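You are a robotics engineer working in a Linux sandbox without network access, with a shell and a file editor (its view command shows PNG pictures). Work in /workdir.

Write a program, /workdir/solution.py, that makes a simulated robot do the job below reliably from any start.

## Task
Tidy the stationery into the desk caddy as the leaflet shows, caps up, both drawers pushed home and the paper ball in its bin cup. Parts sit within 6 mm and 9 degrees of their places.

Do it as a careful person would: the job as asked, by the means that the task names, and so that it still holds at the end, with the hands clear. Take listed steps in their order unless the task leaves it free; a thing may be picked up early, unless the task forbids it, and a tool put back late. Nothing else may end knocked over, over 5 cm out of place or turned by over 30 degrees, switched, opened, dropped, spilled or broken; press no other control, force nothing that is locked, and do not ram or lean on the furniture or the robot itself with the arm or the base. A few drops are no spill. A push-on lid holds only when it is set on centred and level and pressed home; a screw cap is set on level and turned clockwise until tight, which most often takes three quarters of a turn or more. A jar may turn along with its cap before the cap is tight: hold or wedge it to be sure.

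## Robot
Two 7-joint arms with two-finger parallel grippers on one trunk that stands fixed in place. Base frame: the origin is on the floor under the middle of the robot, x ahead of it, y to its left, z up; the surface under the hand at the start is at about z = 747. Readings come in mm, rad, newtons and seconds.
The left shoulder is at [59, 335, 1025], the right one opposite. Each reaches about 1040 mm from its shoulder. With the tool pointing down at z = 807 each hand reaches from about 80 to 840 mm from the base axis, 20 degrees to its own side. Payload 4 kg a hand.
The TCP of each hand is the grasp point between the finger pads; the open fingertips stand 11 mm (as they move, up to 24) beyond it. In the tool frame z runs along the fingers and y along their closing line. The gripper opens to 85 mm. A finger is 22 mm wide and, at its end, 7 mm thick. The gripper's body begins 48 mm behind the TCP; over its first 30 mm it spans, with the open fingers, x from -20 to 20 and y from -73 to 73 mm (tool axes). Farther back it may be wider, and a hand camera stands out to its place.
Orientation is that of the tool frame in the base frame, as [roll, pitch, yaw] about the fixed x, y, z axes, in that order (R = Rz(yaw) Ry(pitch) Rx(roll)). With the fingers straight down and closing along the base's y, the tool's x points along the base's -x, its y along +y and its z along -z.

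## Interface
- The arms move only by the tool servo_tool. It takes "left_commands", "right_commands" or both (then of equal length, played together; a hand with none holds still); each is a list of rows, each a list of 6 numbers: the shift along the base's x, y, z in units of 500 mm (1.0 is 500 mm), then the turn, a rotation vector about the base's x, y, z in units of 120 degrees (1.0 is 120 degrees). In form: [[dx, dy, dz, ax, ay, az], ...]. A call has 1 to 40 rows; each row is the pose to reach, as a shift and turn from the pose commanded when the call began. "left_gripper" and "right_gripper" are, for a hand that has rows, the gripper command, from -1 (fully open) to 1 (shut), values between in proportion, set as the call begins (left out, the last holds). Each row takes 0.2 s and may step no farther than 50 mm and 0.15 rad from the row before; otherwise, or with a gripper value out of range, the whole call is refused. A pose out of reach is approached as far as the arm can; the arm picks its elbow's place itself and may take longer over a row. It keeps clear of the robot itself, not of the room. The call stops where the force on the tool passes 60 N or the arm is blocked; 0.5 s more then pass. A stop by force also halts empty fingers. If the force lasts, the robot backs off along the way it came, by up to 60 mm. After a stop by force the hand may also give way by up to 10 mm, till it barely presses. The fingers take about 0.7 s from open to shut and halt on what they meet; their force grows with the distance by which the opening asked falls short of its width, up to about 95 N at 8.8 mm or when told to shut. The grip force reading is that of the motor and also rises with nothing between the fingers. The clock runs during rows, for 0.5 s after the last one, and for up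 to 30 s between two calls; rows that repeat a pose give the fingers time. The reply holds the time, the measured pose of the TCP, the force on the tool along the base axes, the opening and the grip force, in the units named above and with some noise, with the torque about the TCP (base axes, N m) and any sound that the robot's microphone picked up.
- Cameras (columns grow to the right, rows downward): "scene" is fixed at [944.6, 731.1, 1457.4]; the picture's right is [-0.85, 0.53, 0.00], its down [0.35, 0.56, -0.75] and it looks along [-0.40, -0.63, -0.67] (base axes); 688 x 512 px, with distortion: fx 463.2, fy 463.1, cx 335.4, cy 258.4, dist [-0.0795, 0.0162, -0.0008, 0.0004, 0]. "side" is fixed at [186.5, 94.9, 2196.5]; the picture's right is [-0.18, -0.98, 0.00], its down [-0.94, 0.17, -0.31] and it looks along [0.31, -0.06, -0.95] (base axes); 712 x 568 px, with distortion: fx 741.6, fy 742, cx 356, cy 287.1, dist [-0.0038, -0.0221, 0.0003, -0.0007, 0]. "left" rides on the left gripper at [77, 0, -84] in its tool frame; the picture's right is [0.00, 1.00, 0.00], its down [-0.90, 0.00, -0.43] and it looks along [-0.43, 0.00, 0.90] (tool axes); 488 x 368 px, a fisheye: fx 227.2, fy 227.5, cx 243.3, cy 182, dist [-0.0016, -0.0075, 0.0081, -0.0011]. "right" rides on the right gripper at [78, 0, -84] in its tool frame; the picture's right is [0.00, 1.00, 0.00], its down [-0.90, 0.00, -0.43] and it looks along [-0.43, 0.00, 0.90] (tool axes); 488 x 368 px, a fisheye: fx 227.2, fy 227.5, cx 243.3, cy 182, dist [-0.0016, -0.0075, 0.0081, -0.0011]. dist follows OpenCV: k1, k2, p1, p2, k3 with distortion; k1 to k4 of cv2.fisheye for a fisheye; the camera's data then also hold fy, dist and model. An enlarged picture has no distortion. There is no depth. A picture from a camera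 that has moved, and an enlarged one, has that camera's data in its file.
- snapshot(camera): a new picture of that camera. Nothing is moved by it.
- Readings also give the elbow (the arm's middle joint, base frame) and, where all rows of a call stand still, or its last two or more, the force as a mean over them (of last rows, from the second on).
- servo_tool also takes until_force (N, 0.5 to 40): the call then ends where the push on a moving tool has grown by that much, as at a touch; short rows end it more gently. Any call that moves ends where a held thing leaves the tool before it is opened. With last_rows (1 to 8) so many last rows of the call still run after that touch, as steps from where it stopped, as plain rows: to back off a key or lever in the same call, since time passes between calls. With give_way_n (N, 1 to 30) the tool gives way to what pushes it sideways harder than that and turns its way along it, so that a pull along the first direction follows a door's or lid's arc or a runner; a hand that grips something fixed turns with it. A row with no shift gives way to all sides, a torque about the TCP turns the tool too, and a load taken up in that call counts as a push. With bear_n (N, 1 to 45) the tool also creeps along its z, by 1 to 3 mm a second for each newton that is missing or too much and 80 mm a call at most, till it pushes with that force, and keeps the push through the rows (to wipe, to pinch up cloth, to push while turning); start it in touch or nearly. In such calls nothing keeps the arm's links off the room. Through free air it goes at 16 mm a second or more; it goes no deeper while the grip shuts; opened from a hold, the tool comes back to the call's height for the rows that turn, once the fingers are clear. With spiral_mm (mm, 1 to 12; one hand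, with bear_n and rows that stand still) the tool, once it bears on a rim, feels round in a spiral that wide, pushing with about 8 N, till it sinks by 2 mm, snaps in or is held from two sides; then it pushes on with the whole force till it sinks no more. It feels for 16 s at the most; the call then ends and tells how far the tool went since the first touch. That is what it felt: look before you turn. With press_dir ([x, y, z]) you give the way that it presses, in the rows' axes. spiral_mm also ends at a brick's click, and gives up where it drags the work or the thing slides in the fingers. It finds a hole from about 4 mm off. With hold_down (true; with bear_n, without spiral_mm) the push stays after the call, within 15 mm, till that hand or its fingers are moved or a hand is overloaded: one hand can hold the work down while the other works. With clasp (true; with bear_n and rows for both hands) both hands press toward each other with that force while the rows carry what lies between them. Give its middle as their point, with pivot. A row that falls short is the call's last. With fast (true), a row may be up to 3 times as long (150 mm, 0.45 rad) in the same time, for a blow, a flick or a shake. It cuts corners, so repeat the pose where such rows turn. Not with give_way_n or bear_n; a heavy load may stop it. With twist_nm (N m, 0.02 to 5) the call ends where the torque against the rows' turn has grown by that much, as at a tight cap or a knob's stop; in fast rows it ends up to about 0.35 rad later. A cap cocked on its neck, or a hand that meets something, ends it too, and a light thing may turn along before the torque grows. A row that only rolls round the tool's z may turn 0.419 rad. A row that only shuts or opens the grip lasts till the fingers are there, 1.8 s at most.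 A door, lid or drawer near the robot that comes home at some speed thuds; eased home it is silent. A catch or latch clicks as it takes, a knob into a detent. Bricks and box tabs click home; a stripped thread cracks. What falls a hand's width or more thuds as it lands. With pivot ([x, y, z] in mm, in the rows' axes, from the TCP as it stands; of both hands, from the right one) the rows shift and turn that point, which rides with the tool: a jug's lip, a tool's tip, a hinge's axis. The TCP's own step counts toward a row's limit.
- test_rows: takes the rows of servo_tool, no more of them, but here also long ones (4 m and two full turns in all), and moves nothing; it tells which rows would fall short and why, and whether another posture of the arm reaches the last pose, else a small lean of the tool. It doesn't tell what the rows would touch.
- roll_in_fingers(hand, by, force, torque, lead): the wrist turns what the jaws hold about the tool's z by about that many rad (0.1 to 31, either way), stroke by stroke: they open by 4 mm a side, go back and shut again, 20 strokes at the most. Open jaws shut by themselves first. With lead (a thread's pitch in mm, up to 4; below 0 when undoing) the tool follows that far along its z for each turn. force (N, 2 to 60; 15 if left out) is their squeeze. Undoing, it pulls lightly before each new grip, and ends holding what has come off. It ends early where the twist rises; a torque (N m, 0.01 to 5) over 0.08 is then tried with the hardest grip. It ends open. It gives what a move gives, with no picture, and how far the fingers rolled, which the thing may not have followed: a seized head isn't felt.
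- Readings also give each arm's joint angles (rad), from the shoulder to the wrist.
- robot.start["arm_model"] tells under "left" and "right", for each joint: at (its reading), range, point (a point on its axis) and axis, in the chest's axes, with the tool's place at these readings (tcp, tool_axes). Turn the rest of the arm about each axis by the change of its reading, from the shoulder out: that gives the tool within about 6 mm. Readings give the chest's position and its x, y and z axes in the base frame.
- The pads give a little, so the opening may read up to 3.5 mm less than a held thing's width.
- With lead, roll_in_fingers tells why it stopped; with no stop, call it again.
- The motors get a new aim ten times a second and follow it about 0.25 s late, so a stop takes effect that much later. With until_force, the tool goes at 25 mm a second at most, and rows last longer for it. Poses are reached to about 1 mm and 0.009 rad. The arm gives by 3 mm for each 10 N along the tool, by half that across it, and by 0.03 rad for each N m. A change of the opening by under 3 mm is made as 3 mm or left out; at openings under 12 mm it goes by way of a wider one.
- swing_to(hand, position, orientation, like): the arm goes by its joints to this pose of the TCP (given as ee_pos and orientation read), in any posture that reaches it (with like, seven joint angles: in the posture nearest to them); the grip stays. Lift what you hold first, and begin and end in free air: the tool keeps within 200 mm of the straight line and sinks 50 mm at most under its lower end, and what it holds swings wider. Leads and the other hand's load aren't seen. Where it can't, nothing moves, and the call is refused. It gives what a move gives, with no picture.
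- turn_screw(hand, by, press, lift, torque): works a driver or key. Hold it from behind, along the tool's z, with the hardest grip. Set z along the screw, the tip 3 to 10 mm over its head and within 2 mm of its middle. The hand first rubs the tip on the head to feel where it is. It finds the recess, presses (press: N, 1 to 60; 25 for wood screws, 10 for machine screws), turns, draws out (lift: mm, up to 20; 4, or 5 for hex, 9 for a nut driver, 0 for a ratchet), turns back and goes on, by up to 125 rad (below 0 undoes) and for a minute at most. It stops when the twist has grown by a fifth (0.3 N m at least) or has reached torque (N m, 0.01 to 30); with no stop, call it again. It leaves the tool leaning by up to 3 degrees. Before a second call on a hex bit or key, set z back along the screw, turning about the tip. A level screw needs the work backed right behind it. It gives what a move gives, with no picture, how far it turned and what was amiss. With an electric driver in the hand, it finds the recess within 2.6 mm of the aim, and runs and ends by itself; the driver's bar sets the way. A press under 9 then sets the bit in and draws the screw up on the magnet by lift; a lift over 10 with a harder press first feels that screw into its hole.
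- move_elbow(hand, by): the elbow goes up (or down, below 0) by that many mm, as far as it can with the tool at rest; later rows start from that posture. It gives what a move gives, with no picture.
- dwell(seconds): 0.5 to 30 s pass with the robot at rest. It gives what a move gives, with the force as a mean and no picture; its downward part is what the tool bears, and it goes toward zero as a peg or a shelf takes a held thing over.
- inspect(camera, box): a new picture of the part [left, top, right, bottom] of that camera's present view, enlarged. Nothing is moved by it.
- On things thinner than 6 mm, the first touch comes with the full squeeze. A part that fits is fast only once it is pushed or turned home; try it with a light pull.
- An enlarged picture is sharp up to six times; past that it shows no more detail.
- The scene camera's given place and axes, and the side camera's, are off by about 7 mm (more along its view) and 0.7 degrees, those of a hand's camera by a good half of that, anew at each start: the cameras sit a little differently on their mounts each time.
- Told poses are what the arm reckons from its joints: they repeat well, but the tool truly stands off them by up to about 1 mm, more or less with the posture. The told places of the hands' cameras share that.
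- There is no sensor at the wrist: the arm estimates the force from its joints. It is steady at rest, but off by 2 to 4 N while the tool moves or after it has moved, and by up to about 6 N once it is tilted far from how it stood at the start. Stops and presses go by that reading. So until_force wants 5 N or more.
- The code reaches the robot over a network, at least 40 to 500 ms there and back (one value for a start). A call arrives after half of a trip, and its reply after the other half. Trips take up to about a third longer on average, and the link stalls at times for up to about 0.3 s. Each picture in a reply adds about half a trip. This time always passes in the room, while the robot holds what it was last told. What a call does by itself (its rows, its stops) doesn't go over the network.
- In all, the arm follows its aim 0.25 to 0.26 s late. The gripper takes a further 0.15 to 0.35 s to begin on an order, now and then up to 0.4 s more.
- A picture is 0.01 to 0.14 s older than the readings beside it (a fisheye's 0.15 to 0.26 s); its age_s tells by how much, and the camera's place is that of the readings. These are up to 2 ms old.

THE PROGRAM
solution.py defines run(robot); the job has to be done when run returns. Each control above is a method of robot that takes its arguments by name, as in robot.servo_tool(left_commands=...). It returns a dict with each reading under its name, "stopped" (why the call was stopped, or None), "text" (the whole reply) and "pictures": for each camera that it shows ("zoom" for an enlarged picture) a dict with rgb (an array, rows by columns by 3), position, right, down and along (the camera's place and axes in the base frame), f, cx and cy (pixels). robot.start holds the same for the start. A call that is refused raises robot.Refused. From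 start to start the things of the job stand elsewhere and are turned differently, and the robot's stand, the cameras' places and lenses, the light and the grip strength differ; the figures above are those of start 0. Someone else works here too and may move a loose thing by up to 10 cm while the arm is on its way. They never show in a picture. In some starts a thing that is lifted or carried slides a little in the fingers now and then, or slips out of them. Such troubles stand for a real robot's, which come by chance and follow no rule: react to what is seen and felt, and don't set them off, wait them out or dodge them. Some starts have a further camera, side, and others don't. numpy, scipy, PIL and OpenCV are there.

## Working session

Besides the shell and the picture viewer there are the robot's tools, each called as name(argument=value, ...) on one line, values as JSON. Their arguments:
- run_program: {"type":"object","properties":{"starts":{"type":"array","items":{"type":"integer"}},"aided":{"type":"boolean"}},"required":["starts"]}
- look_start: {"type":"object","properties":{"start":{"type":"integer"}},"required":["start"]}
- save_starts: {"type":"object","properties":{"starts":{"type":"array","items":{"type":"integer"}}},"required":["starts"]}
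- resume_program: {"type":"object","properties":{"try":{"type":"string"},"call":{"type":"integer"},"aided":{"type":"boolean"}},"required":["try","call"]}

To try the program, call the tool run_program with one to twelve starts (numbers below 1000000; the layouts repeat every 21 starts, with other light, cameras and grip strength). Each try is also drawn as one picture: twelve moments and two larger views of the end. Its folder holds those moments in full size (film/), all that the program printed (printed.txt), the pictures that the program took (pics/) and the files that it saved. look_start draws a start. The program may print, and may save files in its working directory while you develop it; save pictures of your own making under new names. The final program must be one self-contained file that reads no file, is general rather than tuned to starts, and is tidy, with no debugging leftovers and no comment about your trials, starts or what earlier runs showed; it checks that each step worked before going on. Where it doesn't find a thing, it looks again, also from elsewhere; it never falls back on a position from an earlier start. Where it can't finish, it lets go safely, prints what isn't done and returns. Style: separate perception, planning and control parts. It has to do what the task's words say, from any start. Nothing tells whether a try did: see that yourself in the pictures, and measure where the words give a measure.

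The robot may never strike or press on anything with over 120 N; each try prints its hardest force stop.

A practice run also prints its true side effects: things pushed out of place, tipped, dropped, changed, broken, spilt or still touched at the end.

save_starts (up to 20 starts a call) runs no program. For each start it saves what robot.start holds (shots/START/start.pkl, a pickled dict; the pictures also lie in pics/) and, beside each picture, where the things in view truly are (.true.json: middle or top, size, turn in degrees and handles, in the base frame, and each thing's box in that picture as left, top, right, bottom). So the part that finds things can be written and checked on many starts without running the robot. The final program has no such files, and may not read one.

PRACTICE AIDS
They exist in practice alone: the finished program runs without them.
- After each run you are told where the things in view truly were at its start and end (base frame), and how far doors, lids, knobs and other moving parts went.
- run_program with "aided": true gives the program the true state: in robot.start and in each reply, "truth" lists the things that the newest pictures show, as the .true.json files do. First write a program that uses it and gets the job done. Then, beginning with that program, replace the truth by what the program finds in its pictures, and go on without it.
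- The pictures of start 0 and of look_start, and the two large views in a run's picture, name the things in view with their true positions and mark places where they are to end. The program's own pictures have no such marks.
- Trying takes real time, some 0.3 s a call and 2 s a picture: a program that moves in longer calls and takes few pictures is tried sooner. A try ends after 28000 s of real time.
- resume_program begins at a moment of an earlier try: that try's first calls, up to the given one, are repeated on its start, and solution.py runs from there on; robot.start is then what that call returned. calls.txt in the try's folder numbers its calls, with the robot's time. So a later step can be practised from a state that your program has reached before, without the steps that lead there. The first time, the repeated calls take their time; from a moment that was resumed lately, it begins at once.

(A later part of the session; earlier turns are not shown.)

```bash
            return miss @ desk.way(part), np.linalg.norm(np.cross(miss, desk.way(part))), slid(slide)

        if part.kind.slides:
            advance(depth + 14, 5)
            watch()
        for _ in range(5):
            advance(depth + 3, 4)
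            _, beside, has_slid = watch()
            if has_slid:
                break
            if beside > 1.6:
                continue
            touched = advance(max(depth - 7, 0), 1.5)
            short, _, has_slid = watch()
            dev_note('entered' if short < depth - 3 else 'JAM', None, touched, round(short - depth, 1))  #DEV
            if short < depth - 3:
                if short > 5:
                    advance(4, 4)
                advance(-0.5, 1)
                if depth < 15 or watch()[0] < max(4, depth - 35):
                    return True
                break
            advance(depth + 5, 5, None)
        advance(depth + 14, 6, None)
        return False

    def release(self):
        hands, mover, hold = self.hands, self.mover, self.mover.hold
        mover.hold = None
        hands.grip(hold.side, hold.width + 2 * GAP)
        mover.line(hold.side, backed(hands.pose(hold.side)), 8)

    def push_home(self, drawer):
        """Pushes a drawer in by its knob with the shut fingers, till it is seen to be at its stop."""
        mover, desk = self.mover, self.desk
        for past in (2.0, 3.0, 4.5):
            stroke, way = desk.offset(drawer)[0] + 12, desk.way(drawer)
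            side, tool = self.planner.push(drawer, stroke)
            mover.rise(side)
            self.hands.grip(side, 0)
            mover.go(side, [shifted(tool, stroke * way), tool])
            if not mover.line(side, shifted(tool, 3 * way), 4, self.TOUCH):
                mover.line(side, shifted(tool, -past * way), 0.8, 1.5 * self.TOUCH)
            out = (self.hands.pose(side) - tool)[:3, 3] @ way
            drawer.pose = desk.seat(drawer, max(out, 0))
            mover.line(side, shifted(tool, (out + 14) * way), 8)
            mover.rise(side)
            self.scout.measure_drawer(drawer)
            if desk.at_home(drawer) or not desk.in_bay(drawer):
                return


def slid(slide):
    return slide[0] > 3.5 or slide[1] > 5


def run(robot):
    Tidier(robot).tidy()
E
python3 - <<'E'
def edit(p,*pairs):
    p='/workdir/'+p; s=open(p).read()
    for a,b in pairs:
        assert s.count(a)==1,(p,a,s.count(a)); s=s.replace(a,b)
    open(p,'w').write(s)
s=open('/workdir/src/22_kit.py').read()
a=s.index('    def either_way'); b=s.index('class Desk')
open('/workdir/src/22_kit.py','w').write(s[:a]+'''    def nearby(self):
        """Its pose, and those that are easily taken for it: shifted lengthwise, or after a half turn on the spot."""
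        turned = frame(turn(EZ, np.pi), self.middle * (2, 2, 0)) @ self.pose
        if likeness_gap(self, self.pose, turned)[1] < 90:
            return [self.pose]
        lengthwise = unit(np.cross(EZ, self.broadside))
        return [shifted(pose, shift * lengthwise) for pose in (self.pose, turned) for shift in (0, -6, 6, -13, 13)]


'''+s[b:])
edit('src/30_fit.py',('''def matches(''','''def fresh_errors(views, shift=0.4, tilt=0.04):
    """Forgets what fits have made of the arm's error in each view, and gives the doubts about it."""
    for view in views:
        view.error = Unknown()
    return {view.error: doubt(shift, tilt) for view in views}


def matches('''))
s=open('/workdir/src/46_route.py').read()
open('/workdir/src/46_route.py','w').write(s+'''

def from_above(wish):
    return lambda sights: wish(sights) / 2 + 6 * (1 - sights[:, 2])


def across_grip(tool, own_sight):
    """A wish for the sights that tell most beside the holding hand's own: low, and along the line of the pads."""
    return lambda sights: along_axis(tool[:3, 1], 30)(sights) / 2 + 2 * (sights @ unit(own_sight)) ** 2
''')
edit('src/44_plan.py',
('''        return (list(self.arms)[hand], tools[best]) if np.isfinite(np.min(costs)) else None
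''','''        if not np.isfinite(np.min(costs)):
            raise Setback(f"no room to push the {drawer.kind.name}")
        return list(self.arms)[hand], tools[best]

    def blockers(self, part):
        """The fewest loose parts that have to go before a part can be brought to its seat."""
        if self.plan(part, self.seats(part))[0]:
            return []
        mouth = self.desk.seat(part, 100)[:3, 3]
        going = sorted((other for other in self.desk.loose() if other is not part),
                       key=lambda other: -min(np.linalg.norm(other.middle - site) for site in (mouth, part.middle)))
        cost = self.plan(part, self.seats(part), ignored=going)[1]
        for other in list(going):
            fewer = [each for each in going if each is not other]
            if self.plan(part, self.seats(part), ignored=fewer)[1] <= cost + self.REGRIP + 1:
                going = fewer
        return going[::-1]
'''))
edit('dev/hooks.py',
("def dev_picture(reply):","def dev_refused(hands, args, why):\n    log('REFUSED', why, args.get('hand'), args.get('position'), np.array(args.get('like', [])), {s: hands.joints(s) for s in SIDES})\ndef dev_picture(reply):"),
("(t.pose, t.scale, t.known, t.seated) for","(t.pose, t.scale, t.known, t.seated, t.oriented) for"),
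("t.pose, t.scale, t.known, t.seated = v","t.pose, t.scale, t.known, t.seated, t.oriented = v"),
("job.hands.reading = _D['reading'];","job.hands.reading = _D['reading']; job.hands.aims = {s: job.hands.pose(s) for s in SIDES};"),
("def log(*a):\n","def log(*a):\n    a = [str(x).replace('np.float64', '').replace('array', '') for x in a]\n"))
E
cat > dev/t_plan.py <<'E'
exec(open('/workdir/dev/sv.py').read())
from tr import truth
def world(n):
    T=truth(n); st=pickle.load(open(f'/workdir/shots/{n}/start.pkl','rb')); th,Z,s=true_things(T)
    d=Desk(); d.level=Z
    for t in [d.caddy]+d.parts:
        u=th.get(t.kind.name)
        if u is not None: t.pose,t.scale,t.known=u.pose,s,True
    f=f'/workdir/runs/011_start{n+42}/views.pkl'
    L=[t for t in (survey_truth(pickle.load(open(f,'rb'))) if os.path.exists(f) else T) if 'leaflet' in t['name']]
    if L:
        L=L[0]; R=turn(EZ,np.radians(L['yaw'])); w=L['size'][0]/2+20
        d.leaflet=block((-w,-10,-180),(w,340,4)).placed(frame(R@turn(EX,np.radians(60)),np.r_[L['centre'][:2],Z]-R[:,1]*L['size'][1]/2))
    d.fence()
    return d,{h:Arm(h,st) for h in('left','right')}
def desc(r): return f"{r.side[0]}{np.degrees(np.arccos(-r.tool[2,2])):.0f}"
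if __name__=='__main__':
  for n in map(int,sys.argv[1:]):
    d,arms=world(n); P=Planner(arms,d); line=f'{n}:'; t0=time.time()
    for p in d.parts:
        if not p.known: line+=f' {p.kind.name[:5]}?'; continue
        for b in P.blockers(p):
            R,c=P.plan(b,P.rests(b,d.obstacles(b)+d.forecourt())); line+=f' [{b.kind.name[:5]} {c:.1f}]'
            if R: b.pose=R[-1].stop.pose
        R,c=P.plan(p,P.seats(p))
        if c>3.4 or p.kind.slides: line+=f" {p.kind.name[:5]} {c:.1f} "+('>'.join(desc(r) for r in R)+f'/w{R[-1].width:.0f}' if R else '')+';'
        if p.kind.slides and R:
            try: P.push(p,R[-1].stop.out+12)
            except Setback: line+=' NOPUSH'
        p.pose=d.seat(p); p.seated=True
    print(line,f'({time.time()-t0:.0f}s)',flush=True)
E
python3 dev/build.py; (OMP_NUM_THREADS=1 python3 dev/t_plan.py 0 1 2 3 4 5 6 7 8 9 10 > /tmp/p1.txt 2>&1 & OMP_NUM_THREADS=1 python3 dev/t_plan.py 11 12 13 14 15 16 17 18 19 20 > /tmp/p2.txt 2>&1; wait); cat /tmp/p1.txt /tmp/p2.txt
```

```text
2483 lines
0: grey  1.3 l0>l0/w52; black 0.9 r15>r15/w52; punch 4.4 r45>r45>l30>l30/w53; stapl 4.4 r45>r45>l30>l30/w20; (4s)
1: grey  0.9 l15>l15/w55; black 2.2 r15>r15/w19; punch 4.8 l15>l75>r30>r30/w57; stapl 4.2 l30>l60>l15>l15/w21; (5s)
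2: [corre 1.2] grey  0.9 r15>r15/w55; black 0.9 r15>r15/w19; punch 4.7 l15>l75>r30>r30/w56; stapl 4.5 l15>l75>r30>r30/w21; (4s)
3: grey  1.0 r15>r15/w56; black 0.9 r15>r15/w56; punch 4.4 l45>l45>l30>l30/w57; stapl 4.9 l15>l75>l30>l30/w21; (4s)
Traceback (most recent call last):
  File "/workdir/dev/t_plan.py", line 23, in <module>
    R,c=P.plan(b,P.rests(b,d.obstacles(b)+d.forecourt())); line+=f' [{b.kind.name[:5]} {c:.1f}]'
        ~~~~~~^^^^^^^^^^^^^^^^^^^^^^^^^^^^^^^^^^^^^^^^^^^
  File "/workdir/src/44_plan.py", line 160, in plan
    reaches, cost = search.best(start, first.ravel(), [], ends)
                    ~~~~~~~~~~~^^^^^^^^^^^^^^^^^^^^^^^^^^^^^^^^
  File "/workdir/src/44_plan.py", line 233, in best
    links, cost = self.cheapest(start, first, between, ends)
                  ~~~~~~~~~~~~~^^^^^^^^^^^^^^^^^^^^^^^^^^^^^
  File "/workdir/src/44_plan.py", line 219, in cheapest
    layer, end, hold = np.unravel_index(totals.argmin(), totals.shape)
                                        ~~~~~~~~~~~~~^^
ValueError: attempt to get argmin of an empty sequence
11: [black 1.2] grey  0.8 l0>l0/w55; black 0.9 r0>r0/w55; (4s)
12: grey  0.8 l0>l0/w56; black 0.9 r15>r15/w19; punch 4.8 l15>l15>l75>l15/w58; stapl 4.6 l15>l75>l15>l15/w22; (7s)
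13: grey  1.8 r30>r30/w55; NOPUSH black 1.8 r30>r30/w55; NOPUSH stapl 4.6 l15>l75>r0>r0/w21; (5s)
14: [black 0.6] grey  0.9 l15>l15/w56; black 0.9 r0>r0/w56; punch 4.3 l15>l75>r15>r15/w57; stapl 4.0 l45>l45>r15>r15/w21; (5s)
15: [black 1.0] grey  0.8 r0>r0/w52; [paper 0.7] black 0.9 r0>r0/w52; stapl 5.0 l0>l90>r15>r15/w20; (4s)
16: grey  inf ; black inf ; punch 4.7 l45>l45>r30>r30/w35; corre inf ; stapl inf ; (7s)
17: [stapl 1.0] [memo  1.5] grey  1.0 r15>r15/w55; black 3.2 r30>r30/w19; punch 5.4 l45>l45>r30>r30/w56; stapl 4.9 l15>l75>r30>r30/w21; (4s)
18: [memo  1.2] grey  1.0 r15>r15/w19; black 1.2 r15>r15/w19; (3s)
19: grey  1.2 l15>l15/w54; black 0.9 r15>r15/w18; punch 4.5 l30>l60>r30>r30/w35; stapl 6.5 l0>l90>r45>r45/w21; (4s)
20: grey  inf ; black inf ; punch 4.9 l45>l45>r45>r45/w35; stapl inf ; (5s)
```

```bash
cd /workdir && ls && wc -l src/*.py && cat src/00_head.py src/10_geometry.py src/20_shape.py
```

```text
dev
my
pics
runs
shots
solution.py
src
start0
    10 src/00_head.py
   151 src/10_geometry.py
   122 src/20_shape.py
   370 src/22_kit.py
   299 src/30_fit.py
   147 src/32_search.py
   146 src/40_arm.py
    77 src/42_grips.py
   250 src/44_plan.py
   107 src/46_route.py
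   265 src/60_hands.py
   232 src/70_scout.py
   198 src/80_job.py
  2374 total
"""Tidies the stationery into the desk caddy as its leaflet shows."""
import itertools
from dataclasses import dataclass, field
from functools import cached_property

import cv2
import numpy as np
from scipy import ndimage
from scipy.sparse.csgraph import dijkstra
from scipy.spatial.transform import Rotation
# ======================================================================================
# Geometry
# ======================================================================================

EX, EY, EZ = np.eye(3)


def unit(v):
    v = np.asarray(v, float)
    return v / np.maximum(np.linalg.norm(v, axis=-1, keepdims=True), 1e-12)


def turn(axis, angle):
    """Rotation matrices about a unit axis, one for each angle."""
    k = np.array([[0, -axis[2], axis[1]], [axis[2], 0, -axis[0]], [-axis[1], axis[0], 0]], float)
    angle = np.asarray(angle, float)[..., None, None]
    return np.eye(3) + np.sin(angle) * k + (1 - np.cos(angle)) * (k @ k)


def frame(rotation=None, position=(0, 0, 0)):
    """4 x 4 poses from rotations and positions."""
    rotation = np.eye(3) if rotation is None else np.asarray(rotation, float)
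    position = np.asarray(position, float)
    pose = np.zeros(np.broadcast_shapes(rotation.shape[:-2], position.shape[:-1]) + (4, 4))
    pose[..., :3, :3], pose[..., :3, 3], pose[..., 3, 3] = rotation, position, 1
    return pose


def inverse(pose):
    back = np.swapaxes(pose[..., :3, :3], -1, -2)
    return frame(back, -(back @ pose[..., :3, 3, None])[..., 0])


def apply(pose, points):
    """Points (n, 3) carried by poses (..., 4, 4)."""
    return np.asarray(points, float) @ np.swapaxes(pose[..., :3, :3], -1, -2) + pose[..., None, :3, 3]


def shifted(pose, shift):
    out = np.array(pose, float)
    out[..., :3, 3] += shift
    return out


def nudged(pose, step):
    """The pose shifted by step[:3] and turned about its own origin by the rotation vector step[3:]."""
    return frame(Rotation.from_rotvec(step[3:]).as_matrix() @ pose[:3, :3], pose[:3, 3] + step[:3])


def step_between(start, end):
    """The step that `nudged` needs to take one pose to another."""
    spin = Rotation.from_matrix(end[:3, :3] @ start[:3, :3].T).as_rotvec()
    return np.r_[end[:3, 3] - start[:3, 3], spin]


def gap(start, end):
    """Distance (mm) and angle (degrees) between two poses."""
    step = step_between(start, end)
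    return np.linalg.norm(step[:3]), np.degrees(np.linalg.norm(step[3:]))


def aligning(own, wanted):
    """The shortest rotation that turns one direction into another."""
    return Rotation.align_vectors([wanted], [own])[0].as_matrix()


def grid(*ranges):
    """All combinations of the given coordinates, as rows."""
    return np.stack(np.meshgrid(*ranges, indexing="ij"), -1).reshape(-1, len(ranges)).astype(float)


class Solids:
    """Boxes and upright cylinders, each in a frame of its own."""

    def __init__(self, poses=(), halves=(), rounds=()):
        self.poses = np.reshape(poses, (-1, 4, 4))
        self.halves = np.reshape(halves, (-1, 3))
        self.rounds = np.array(rounds, bool)

    def __add__(self, other):
        return Solids(np.r_[self.poses, other.poses], np.r_[self.halves, other.halves],
                      np.r_[self.rounds, other.rounds])

    def placed(self, pose, scale=1.0, grow=0.0):
        own = frame(self.poses[:, :3, :3], self.poses[:, :3, 3] * scale)
        return Solids(pose @ own, np.maximum(self.halves * scale + grow, 0.01), self.rounds)

    def spans(self, starts, ends):
        """Where the ways from starts to ends enter and leave each solid, as shares of the way."""
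        back = inverse(self.poses)
        start = apply(back, starts)
        way = apply(back, ends) - start + 1e-9
        half = self.halves[:, None]
        faces = (-half - start) / way, (half - start) / way
        enter, leave = np.minimum(*faces).max(-1), np.maximum(*faces).min(-1)
        a = np.sum(way[..., :2] ** 2, -1)
        b = np.sum(way[..., :2] * start[..., :2], -1)
        square = b * b - a * (np.sum(start[..., :2] ** 2, -1) - half[..., 0] ** 2)
        root = np.sign(square) * np.sqrt(np.abs(square))
        round_ = self.rounds[:, None]
        return (np.where(round_, np.maximum(enter, (-b - root) / a), enter),
                np.where(round_, np.minimum(leave, (-b + root) / a), leave))

    def hides(self, points, eye):
        """Which points have a solid between themselves and the eye."""
        enter, leave = self.spans(points, eye[None])
        return (np.maximum(enter, 0) < np.minimum(leave, 1)).any(0)

    def bounds(self):
        """The lowest and the highest corner of the box round all solids."""
        axes = self.poses[:, :3, :3]
        boxed = np.sum(np.abs(axes) * self.halves[:, None], -1)
        rounded = np.linalg.norm(axes[..., :2], axis=-1) * self.halves[:, :1] + np.abs(axes[..., 2]) * self.halves[:, 2:]
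        extent = np.where(self.rounds[:, None], rounded, boxed)
        return np.min(self.poses[:, :3, 3] - extent, 0), np.max(self.poses[:, :3, 3] + extent, 0)

    def clearance(self, balls, most=30.0):
        """How far balls (..., 4) stay from the nearest solid; anything past `most` counts as that."""
        flat = np.reshape(balls, (-1, 4))
        nearest = np.full(len(flat), float(most))
        x, y, z, radius = np.ascontiguousarray(flat.T)
        reach = radius + most
        lows, highs = (x - reach, y - reach, z - reach), (x + reach, y + reach, z + reach)
        least, greatest = np.min(lows, 1, initial=np.inf), np.max(highs, 1, initial=-np.inf)
        extents = np.sum(np.abs(self.poses[:, :3, :3]) * self.halves[:, None], -1)
        low, high = self.poses[:, :3, 3] - extents, self.poses[:, :3, 3] + extents
        for i in np.flatnonzero(np.all((high > least) & (low < greatest), 1)):
            near = np.flatnonzero((lows[2] < high[i, 2]) & (lows[1] < high[i, 1]) & (highs[1] > low[i, 1]))
            near = near[(lows[0][near] < high[i, 0]) & (highs[0][near] > low[i, 0])]
            local = (flat[near, :3] - self.poses[i, :3, 3]) @ self.poses[i, :3, :3]
            u, v, w = (np.abs(local) - self.halves[i]).T
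            if self.rounds[i]:
                u, v = np.hypot(local[:, 0], local[:, 1]) - self.halves[i, 0], -np.inf
            outside = np.sqrt(np.maximum(u, 0) ** 2 + np.maximum(v, 0) ** 2 + np.maximum(w, 0) ** 2)
            inside = np.minimum(np.maximum(np.maximum(u, v), w), 0)
            nearest[near] = np.minimum(nearest[near], outside + inside - radius[near])
        return nearest.reshape(np.shape(balls)[:-1])


def block(low, high, round_=False):
    """One solid between two corners."""
    return Solids(frame(None, np.add(low, high) / 2), np.subtract(high, low) / 2, [round_])


def as_balls(points, radius=0.0):
    return np.concatenate([points, np.broadcast_to(radius, np.shape(points)[:-1])[..., None]], -1)


def carried(poses, balls):
    """Balls (..., n, 4) carried by poses (..., 4, 4)."""
    return as_balls(apply(poses, balls[..., :3]), balls[..., 3])
# ======================================================================================
# The caddy and its parts (mm, at nominal size; the whole kit shares one measured scale)
# ======================================================================================

class Shape:
    """A thing as solids, with points along its edges and coloured patches on its faces.

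    An edge point holds its place, the edge's direction, the normals of the two faces that meet
    there and the radius that rounds it. The outline of a round thing has no face normals.
    """

    def __init__(self, spacing=3.0, slack=0.45):
        self.spacing, self.slack = spacing, slack
        self.solids = Solids()
        self.edges = np.zeros((0, 13))
        self.patches = np.zeros((0, 6))
        self.colours = np.zeros(0, str)

    @cached_property
    def centre(self):
        return np.mean(self.solids.bounds(), 0)

    @cached_property
    def bulk(self):
        """The solids that the fingers meet."""
        return self.solids

    @cached_property
    def skin(self):
        """Points spread over the bulk, to tell what the thing would touch."""
        low, high = self.bulk.bounds()
        points = grid(*(np.linspace(a, b, 2 * int((b - a) / 22) + 3) for a, b in zip(low, high)))
        return points[np.abs(self.bulk.clearance(as_balls(points)) + 1) < 3]

    def _edge(self, points, along, first, second, radius):
        columns = np.broadcast_arrays(points, along, first, second)
        self.edges = np.r_[self.edges, np.c_[np.hstack(columns), np.full(len(points), radius)]]

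    def _spread(self, length, spacing=None):
        count = max(2, int(round(length / (spacing or self.spacing))))
        return (np.arange(count)[:, None] + 0.5) / count

    def _patch(self, points, normals, colour):
        if colour:
            self.patches = np.r_[self.patches, np.hstack(np.broadcast_arrays(points, normals))]
            self.colours = np.r_[self.colours, [colour] * len(points)]

    def line(self, start, end, first, second, radius=0.0):
        way = np.subtract(end, start)
        self._edge(start + self._spread(np.linalg.norm(way)) * way, unit(way), first, second, radius)

    def ring(self, centre, radius, face, side, fillet=0.0):
        """A circle round the z axis between a flat face (+1 up, -1 down, 0 none) and a wall (+1 outer, -1 inner)."""
        angle = 2 * np.pi * self._spread(max(2 * np.pi * radius, 20 * self.spacing))
        out = np.cos(angle) * EX + np.sin(angle) * EY
        self._edge(np.array(centre) + radius * out, np.cross(EZ, out),
                   face * EZ if face else side * out, side * out if side else face * EZ, fillet)

    def rim(self, low, high, face, side=-1):
        """A rectangle on the face with that normal, round an opening (side -1) or a raised field (side +1)."""
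        low, high = np.array(low, float), np.array(high, float)
        u, v = np.flatnonzero(face == 0)
        for along, across in ((u, v), (v, u)):
            for sign, level in ((-1, low), (1, high)):
                start, end = low.copy(), high.copy()
                start[across] = end[across] = level[across]
                self.line(start, end, face, side * sign * np.eye(3)[across])

    def field(self, low, high, face, colour):
        """Coloured patches over a rectangle."""
        size = np.subtract(high, low)
        steps = [self._spread(length, 2.5 * self.spacing)[:, 0] if length else [0] for length in size]
        self._patch(low + grid(*steps) * size, face, colour)

    def sleeve(self, centre, radius, bottom, top, colour):
        """Coloured patches round a cylinder."""
        angle = 2 * np.pi * self._spread(2 * np.pi * radius, 2 * self.spacing)
        out = np.cos(angle) * EX + np.sin(angle) * EY
        for z in bottom + self._spread(top - bottom, 2.5 * self.spacing)[:, 0] * (top - bottom):
            self._patch(np.r_[centre, z] + radius * out, out, colour)

    def solid(self, low, high, round_=False):
        self.solids += block(low, high, round_)

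    def post(self, centre, radius, bottom, top):
        self.solid(np.r_[np.subtract(centre, radius), bottom], np.r_[np.add(centre, radius), top], True)

    def disc(self, centre, radius, face, colour):
        """Coloured patches on a circle that faces up (+1) or down (-1)."""
        angle = 2 * np.pi * self._spread(10, 1)
        self._patch(centre + radius * (np.cos(angle) * EX + np.sin(angle) * EY), face * EZ, colour)

    def sphere(self, centre, radius, colour):
        self.post(centre[:2], radius, centre[2] - radius, centre[2] + radius)
        height = 2 * self._spread(60, 1) - 1
        angle = 2.4 * np.arange(60)[:, None]
        out = np.sqrt(1 - height ** 2) * (np.cos(angle) * EX + np.sin(angle) * EY) + height * EZ
        self._edge(centre + 0 * out, out, 0 * EX, 0 * EX, radius)
        self._patch(centre + radius * out, out, colour)

    def box(self, low, high, colour=None, fillet=0.0):
        self.solid(low, high)
        inner = np.array([np.add(low, fillet), np.subtract(high, fillet)], float)
        for along in range(3):
            u, v = (along + 1) % 3, (along + 2) % 3
            for a, b in itertools.product((0, 1), repeat=2):
                ends = inner.copy()
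                ends[:, u], ends[:, v] = inner[a, u], inner[b, v]
                self.line(*ends, (2 * a - 1) * np.eye(3)[u], (2 * b - 1) * np.eye(3)[v], fillet)
            for a, level in enumerate((low, high)):
                face = inner.copy()
                face[:, along] = level[along]
                self.field(*face, (2 * a - 1) * np.eye(3)[along], colour)

    def cylinder(self, radius, bottom, top, colour=None, fillet=0.0, centre=(0, 0), ends=(-1, 1)):
        self.post(centre, radius, bottom, top)
        axis = np.r_[centre, bottom + fillet], np.r_[centre, top - fillet]
        self.line(*axis, 0 * EX, 0 * EX, radius)
        self.line(*axis[::-1], 0 * EX, 0 * EX, radius)
        for face in ends:
            self.ring(axis[face > 0], radius - fillet, face, 1, fillet)
        self.sleeve(centre, radius, bottom, top, colour)
```

```bash
cd /workdir && cat src/22_kit.py
```

```text
CADDY_TOP, TRAY, FLOOR, FRONT = 51.4, 43.9, 6.0, -69.3
CUP, PEG = (132.4, 19.3), (-27.8, -21.0)
POCKETS = {"punch": ((-86.25, 28.05), (-26.9, 66.3)), "memo block": ((-23.87, 28.05), (52.72, 66.3)),
           "stapler": ((-86.25, -7.45), (-61.44, 25.0))}
HOLES = {"correction fluid": ((-73.85, -43.0), 12.23), "paste stick": ((71.0, 47.1), 13.38),
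         "orange marker": ((73.9, 0.0), 9.0), "green marker": ((73.9, -44.0), 9.0)}
BAYS = {"grey drawer": -29.73, "black drawer": 29.73}


def caddy_shape():
    """x runs toward the bin cup; the drawers open toward -y."""
    shape, half = Shape(), np.array([89.3, -FRONT])
    shape.solid(np.r_[-half, 0], np.r_[half, TRAY])
    for low, high in ((-half, (-58, half[1])), ((58, FRONT), half), ((-58, 25), (58, half[1])), ((-58, FRONT), (58, -66))):
        shape.solid(np.r_[low, TRAY], np.r_[high, CADDY_TOP])
    for out, along in ((EX, EY), (-EX, EY), (EY, EX), (-EY, EX)):
        side, run = out * np.r_[half, 0], along * np.r_[half - 4, 0]
        shape.line(side - run, side + run, -EZ, out)
        top = side - 1.2 * out + (CADDY_TOP - 1.2) * EZ
        shape.line(top - run, top + run, EZ, out, 1.2)
    for a, b in itertools.product((-1, 1), repeat=2):
        corner = (half - 4) * (a, b)
        shape.line(np.r_[corner, 4], np.r_[corner, 49], a * EX, b * EY, 4.0)
    for low, high in [*POCKETS.values(), ((-58, -66), (58, 25))]:
        shape.rim(np.r_[low, CADDY_TOP], np.r_[high, CADDY_TOP], EZ)
    shape.rim((-58, -66, TRAY), (58, 25, TRAY), EZ, 1)
    shape.field((-55, -62, TRAY), (55, 20, TRAY), EZ, "dark")
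    for x in (-74, 74):
        shape.field((x - 10, -62, CADDY_TOP), (x + 10, 62, CADDY_TOP), EZ, "dark")
    for centre, radius in HOLES.values():
        shape.ring(np.r_[centre, CADDY_TOP], radius, 1, -1)
    for x in BAYS.values():
        shape.rim((x - 28.23, FRONT, 5.3), (x + 28.23, FRONT, 40.75), -EY)
    shape.ring(np.r_[PEG, 56.25], 8.53, 1, 0)
    shape.ring(np.r_[PEG, 53.4], 11.43, 1, 1)
    shape.post(PEG, 10.0, TRAY, 56.25)
    shape.rim((12.5, -48.8, 48.5), (47.0, 6.8, 48.5), EZ)
    shape.ring(np.r_[CUP, 94.3], 41.4, 1, 1, 2.0)
    shape.ring(np.r_[CUP, 1.0], 40.0, -1, 1)
    for spin in turn(EZ, np.radians(np.arange(0, 360, 30))):
        shape.solids += Solids(frame(spin, np.r_[CUP, 48] + 40.3 * spin[:, 0]), (1.7, 11.3, 48.2), [False])
    return shape


def drawer_shape(colour):
    """The knob points to -y."""
    shape = Shape()
    shape.box((-27.1, -37, 0), (27.1, 53.7, 34), fillet=0.3)
    shape.solids = Solids()
    for low, high in (((-27.1, -37, 0), (27.1, 53.7, 2)), ((-27.1, -37, 0), (27.1, -34.9, 34)),
                      ((-27.1, 51.4, 0), (27.1, 53.7, 34)), ((-27.1, -37, 0), (-24.9, 53.7, 34)),
                      ((24.9, -37, 0), (27.1, 53.7, 34))):
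        shape.solid(low, high)
    shape.centre = np.array([0, 8.35, 17])
    shape.rim((-24.9, -35.1, 34), (24.9, 51.3, 34), EZ)
    shape.box((-4.65, -53.5, 8.2), (4.65, -36, 28.6), colour, 1.1)
    for x, z, face in ((27.1, 0, EX), (-27.1, 0, -EX)):
        shape.field((x, -35, 3), (x, 52, 31), face, colour)
    for y, face in ((-37, -EY), (53.7, EY)):
        shape.field((-25, y, 3), (25, y, 31), face, colour)
    for z, face in ((0, -EZ), (2, EZ)):
        shape.field((-24, -34, z), (24, 50, z), face, colour)
    return shape


def punch_shape():
    """The sole is at z = 0, the lever's rod toward +y."""
    shape = Shape()
    shape.box((-49.4, -27.8, 0), (49.4, 27.8, 5), "blue", 1.5)
    shape.solid((-47, -22, 4), (47, 24, 9))
    shape.box((-50, -22.2, 9), (-45.9, 25.9, 30), None, 1.3)
    shape.box((45.9, -22.2, 9), (50, 25.9, 30), None, 1.3)
    shape.box((-49.3, -27.1, 28.5), (49.3, 21.2, 35), None, 2.0)
    shape.edges = shape.edges[(np.abs(shape.edges[:, 0]) > 31) | (shape.edges[:, 1] < 15) | (shape.edges[:, 2] < 20)]
    shape.field((-47, -25, 35), (47, -6, 35), EZ, "blue")
    shape.line((-31.3, -4.4, 34.6), (31.3, -4.4, 34.6), EZ, EY)
    for side in (-1, 1):
        shape.field((side * 50, -20, 11), (side * 50, 23, 28), side * EX, "blue")
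        shape.line((side * 31.3, -4.4, 34.6), (side * 31.3, 19, 34.6), EZ, -side * EX)
        shape.line((-side * 30, 19, 28), (side * 30, 19, 28), 0 * EX, 0 * EX, 1.7)
    shape.solids.halves[-1, 1], shape.solids.poses[-1, 1, 3] = 11.35, -15.75
    shape.solid((-49.3, -4.4, 28.5), (-31.3, 21.2, 35))
    shape.solid((31.3, -4.4, 28.5), (49.3, 21.2, 35))
    shape.solid((-32, 18.3, 27.3), (32, 19.7, 28.7))
    shape.bulk = block(*shape.solids.bounds())
    return shape


def stapler_shape():
    """The sole is at z = 0, the hinge toward +x."""
    shape = Shape()
    shape.box((-46.7, -10.35, 0), (46.7, 10.35, 5.8), "red", 1.8)
    shape.box((-46.8, -10.35, 18.3), (46.8, 10.35, 28.4), "red", 3.0)
    shape.box((23.3, -10.3, 4.5), (46.9, 10.3, 21), None, 1.1)
    shape.box((-43, -7.4, 13), (24, 7.4, 21), None, 0.3)
    for side in (-1, 1):
        for x in (26, 39):
            shape.field((x, side * 10.3, 7), (x + 5, side * 10.3, 17), side * EY, "red hinge")
        shape.field((-42, side * 7.4, 13.5), (20, side * 7.4, 16), side * EY, "steel")
    shape.bulk = block(*shape.solids.bounds())
    return shape


def block_shape(half_x, half_y, height, colour):
    shape = Shape()
    shape.box((-half_x, -half_y, 0), (half_x, half_y, height), colour, 0.2)
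    return shape


def tape_shape():
    shape = Shape()
    shape.cylinder(23.95, 0, 15.3, "beige", 0.3)
    for face, z in ((-1, 0), (1, 15.3)):
        shape.ring((0, 0, z), 12.16, face, -1)
        shape.disc((0, 0, z), 19, face, "beige")
    return shape


def paste_shape():
    shape = Shape()
    shape.cylinder(12.35, 0, 94, None, 1.3)
    shape.sleeve((0, 0), 12.35, 0, 14, "pink")
    shape.sleeve((0, 0), 12.35, 62, 94, "pink")
    shape.disc((0, 0, 94), 7, 1, "pink")
    shape.disc((0, 0, 0), 7, -1, "pink")
    return shape


def fluid_shape():
    shape = Shape(2.0)
    shape.cylinder(11.5, 0, 41, None, 1.5, ends=(-1,))
    shape.cylinder(6.9, 46, 71.2, "pale", 0.7)
    shape.post((0, 0), 8, 41, 46)
    shape.sleeve((0, 0), 11.5, 37, 41, "pale")
    shape.disc((0, 0, 71.2), 4, 1, "pale")
    return shape


def marker_shape(colour):
    """The cap is the upper part."""
    shape = Shape()
    shape.cylinder(7.95, 0, 82, None, 1.5, ends=(-1,))
    shape.cylinder(8.4, 83, 126.7, None, 2.5, ends=(1,))
    shape.sleeve((0, 0), 7.95, 2, 36, colour)
    shape.sleeve((0, 0), 8.4, 88, 124, colour)
    shape.sleeve((0, 0), 7.95, 81.8, 83.1, "band")
    for z in (80.5, 84.4):
        shape.ring((0, 0, z), 7.95, 0, 1)
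    return shape


def ball_shape():
    shape = Shape(slack=1.8)
    shape.sphere(np.array([0, 0, 16.0]), 16.5, "crumpled")
    return shape


ROUND = 24
ANY_SIDE = (EZ, -EZ, EX, -EX, EY, -EY)
ON_END = np.array([-EZ, -EX, EY]).T


@dataclass(eq=False)
class Kind:
    """What is known of a part, and where the leaflet puts it."""
    name: str
    shape: Shape
    seat: np.ndarray = None      # its pose in the caddy
    depth: float = 0.0           # how far it goes into the caddy
    pinches: tuple = ()          # closing axes, each with the box of the part that the pads may bear on
    ups: tuple = (EZ,)           # its axes that can point up while it rests, the usual one first
    steady: int = 1              # so many of those are fit to set it down on
    turns: int = 1               # so many turns about its z look alike
    squeeze: float = 2.0         # how far under its width the jaws are told to go
    way: np.ndarray = field(default_factory=lambda: EZ)    # out of its seat
    outs: tuple = (0,)           # how far short of its seat it may be let go
    leeway: float = 4.0          # how far from its seat it may lie in the end

    @property
    def slides(self):
        return self.way[2] == 0

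    @property
    def twins(self):
        return frame(turn(EZ, np.arange(self.turns) * 2 * np.pi / self.turns))


def leaflet_steps():
    """The parts in the order of the leaflet's steps."""
    whole = ((-200,) * 3, (200,) * 3)
    flat = ((EX, whole), (EY, whole), (EZ, whole))
    across = flat[:1]

    def in_pocket(name, shape, rotation=np.eye(3)):
        low, high = shape.solids.placed(frame(rotation)).bounds()
        seat = frame(rotation, np.r_[np.mean(POCKETS[name], 0) - (low + high)[:2] / 2, FLOOR - low[2]])
        return name, shape, seat, CADDY_TOP - FLOOR

    def in_hole(name, shape):
        return name, shape, frame(None, np.r_[HOLES[name][0], FLOOR]), CADDY_TOP - FLOOR

    def drawer(name, colour):
        front = ((-30, -60, 0), (30, -34, 40))
        return Kind(name, drawer_shape(colour), frame(None, (BAYS[name], -28.7, 5.9)), 94.3,
                    ((EX, whole), (EY, front)), ANY_SIDE, 4, way=-EY, outs=(6, 40), leeway=1.6)

    def marker(colour):
        return Kind(*in_hole(colour + " marker", marker_shape(colour)), across, (EY, EZ), 1, ROUND)

    return [
        [drawer("grey drawer", "grey"), drawer("black drawer", "dark")],
        [Kind("staple box", block_shape(16.3, 26.8, 19.1, "teal"), frame(None, (29.75, -21.0, TRAY)), 4.6,
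              flat, ANY_SIDE, 6, 2, 3.0),
         Kind("tape", tape_shape(), frame(None, np.r_[PEG, TRAY]), 12.4, across, (EZ, EY), 1, ROUND, 4.0)],
        [Kind(*in_pocket("punch", punch_shape(), ON_END), flat[1:], ANY_SIDE, 4, squeeze=3.0),
         Kind(*in_pocket("memo block", block_shape(36.3, 17.2, 72.8, "yellow")), flat, ANY_SIDE, 6, 2, 2.5),
         Kind(*in_hole("paste stick", paste_shape()), across, (EZ, EY), 2, ROUND)],
        [Kind(*in_hole("correction fluid", fluid_shape()), across, (EZ, EY), 2, ROUND),
         Kind(*in_pocket("stapler", stapler_shape(), ON_END), flat[1:], (EZ, EY, -EY, -EX, -EZ), 4, squeeze=2.5)],
        [Kind("paper ball", ball_shape(), frame(None, np.r_[CUP, 4.0]), 92.3,
              ((EX, ((-20, -4, 12), (20, 4, 20))),), (EZ,), 1, ROUND, 6.0, outs=(40, 55, 70), leeway=30.0),
         marker("orange"), marker("green")]]


class Unknown:
    """A pose and a size that fits to the pictures may change."""

    def __init__(self, pose=None, scale=1.0):
        self.pose = np.eye(4) if pose is None else np.array(pose)
        self.scale = scale


class Thing(Unknown):
    """The caddy or one of the parts, as the robot believes it to be."""

    def __init__(self, kind, pose=None, scale=1.0):
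        super().__init__(pose, scale)
        self.kind, self.shape = kind, kind.shape
        self.known = pose is not None
        self.oriented = False    # it is settled which way round it lies
        self.strayed = False     # it has left its pose, and is likely somewhere near
        self.seated = False

    def lose(self):
        self.known = self.oriented = self.seated = False
        self.strayed = True

    def solids(self, grow=0.0):
        return self.shape.solids.placed(self.pose, self.scale, grow)

    @property
    def middle(self):
        return apply(self.pose, [self.shape.centre * self.scale])[0]

    @property
    def radius(self):
        low, high = self.shape.solids.bounds()
        return np.linalg.norm(high - low) / 2 * self.scale

    def resting(self, up, yaws):
        """Its poses with that axis up and its middle over the origin of a level top, at each of the yaws."""
        tipped = frame(aligning(up, EZ))
        bottom = self.shape.solids.placed(tipped, self.scale).bounds()[0][2]
        middle = apply(tipped, [self.shape.centre * self.scale])[0]
        return frame(turn(EZ, yaws)) @ shifted(tipped, -np.r_[middle[:2], bottom])

    def skin(self, pose):
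        return carried(pose, as_balls(self.shape.skin * self.scale, 1.0))

    def outside(self, margin=0.0):
        """Points on the box round it that a camera should see."""
        low, high = np.array(self.shape.solids.bounds()) * self.scale + [[-margin], [margin]]
        points = apply(self.pose, grid(*np.linspace(low, high, 3).T))
        points[:, 2] = np.maximum(points[:, 2], self.solids().bounds()[0][2] + 3)
        return points

    @property
    def broadside(self):
        """The level direction across its longest level extent."""
        extents = self.pose[:3, :3] * np.ptp(self.shape.solids.bounds(), axis=0)
        return np.cross(EZ, extents[:, np.linalg.norm(extents[:2], axis=0).argmax()])

    def nearby(self):
        """Its pose, and those that are easily taken for it: shifted lengthwise, or after a half turn on the spot."""
        turned = frame(turn(EZ, np.pi), self.middle * (2, 2, 0)) @ self.pose
        if likeness_gap(self, self.pose, turned)[1] < 90:
            return [self.pose]
        lengthwise = unit(np.cross(EZ, self.broadside))
        return [shifted(pose, shift * lengthwise) for pose in (self.pose, turned) for shift in (0, -6, 6, -13, 13)]


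class Desk:
    """All that the robot believes about the desk."""

    def __init__(self):
        self.level = 750.0
        self.caddy = Thing(Kind("caddy", caddy_shape()))
        self.steps = [[Thing(kind) for kind in step] for step in leaflet_steps()]
        self.parts = [part for step in self.steps for part in step]
        self.leaflet = Solids()
        self.unseen = block((640, -1500, 0), (2000, 1500, self.level + 300)) + block(
            (200, -1500, 0), (2000, 1500, self.level + 120))
        self.ground = np.zeros((0, 2))     # points that are known to lie over the desk's top

    def solids(self, *without, grow=0.0):
        things = [thing for thing in [self.caddy, *self.parts] if thing.known and thing not in without]
        return sum((thing.solids(grow) for thing in things), self.leaflet)

    def obstacles(self, *without):
        """What the hands keep clear of: the things, the places where strayed ones may be, and the unseen room."""
        solids = self.solids(*without) + self.unseen
        for thing in [self.caddy, *self.parts]:
            if thing.strayed and not thing.known:
                middle, reach = thing.middle[:2], 100 + thing.radius
                solids += block(np.r_[middle - reach, 0], np.r_[middle + reach, self.level + 100], True)
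        return solids

    def loose(self):
        return [part for part in self.parts if part.known and not part.seated]

    def seat(self, part, out=0.0):
        """Where the part belongs, or so far out of there."""
        kind, scale = part.kind, self.caddy.scale
        return self.caddy.pose @ frame(kind.seat[:3, :3], kind.seat[:3, 3] * scale + out * kind.way)

    def way(self, part):
        return self.caddy.pose[:3, :3] @ part.kind.way

    def offset(self, part):
        """How far a part is short of its seat and beside the way there (mm), and turned from it (degrees)."""
        seat, way = self.seat(part), self.way(part)
        shift = part.middle - apply(seat, [part.shape.centre * part.scale])[0]
        return shift @ way, np.linalg.norm(np.cross(shift, way)), likeness_gap(part, part.pose, seat)[1]

    def at_home(self, part):
        out, beside, angle = self.offset(part)
        return -4 < out < part.kind.leeway and beside < max(part.kind.leeway, 4) and angle < 7

    def in_bay(self, part):
        out, beside, angle = self.offset(part)
        return part.kind.slides and -4 < out < 60 and beside < 4 and angle < 7

    def follow_caddy(self):
        for part in self.parts:
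            if part.seated:
                part.pose = self.seat(part)

    def mouth(self, part):
        """Points on the caddy round the opening that a part goes into."""
        middle = apply(self.seat(part), [part.shape.centre * part.scale])[0]
        x, y, _ = apply(inverse(self.caddy.pose), [middle])[0] / self.caddy.scale
        if part.kind.slides:
            points = grid(x + np.array([-45, 0, 45]), [FRONT - 1], (3, 25, CADDY_TOP + 1))
        else:
            points = grid(x + np.array([-45, 0, 45]), y + np.array([-45, 0, 45]), [CADDY_TOP + 1])
        return apply(self.caddy.pose, points * self.caddy.scale)

    def forecourt(self):
        """The room before the drawers."""
        return block((-130, FRONT - 260, -10), (130, FRONT, 100)).placed(self.caddy.pose)

    def fence(self):
        """Keeps the hands over the part of the desk where the things lie; the room beyond isn't known."""
        things = [thing for thing in [self.caddy, *self.parts] if thing.known]
        self.ground = np.r_[self.ground, [thing.middle[:2] for thing in things]]
        low, high, top = self.ground.min(0), self.ground.max(0), self.level + 420
        far = max(high[0] + 130, self.caddy.middle[0] + 290, 930)
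        self.unseen = (block((far, -1500, 0), (2000, 1500, top)) + block((-500, -1500, 0), (170, 1500, top - 200))
                       + block((0, -1500, 0), (2000, min(low[1] - 210, -560), top))
                       + block((0, max(high[1] + 300, 620), 0), (2000, 1500, top)))
```

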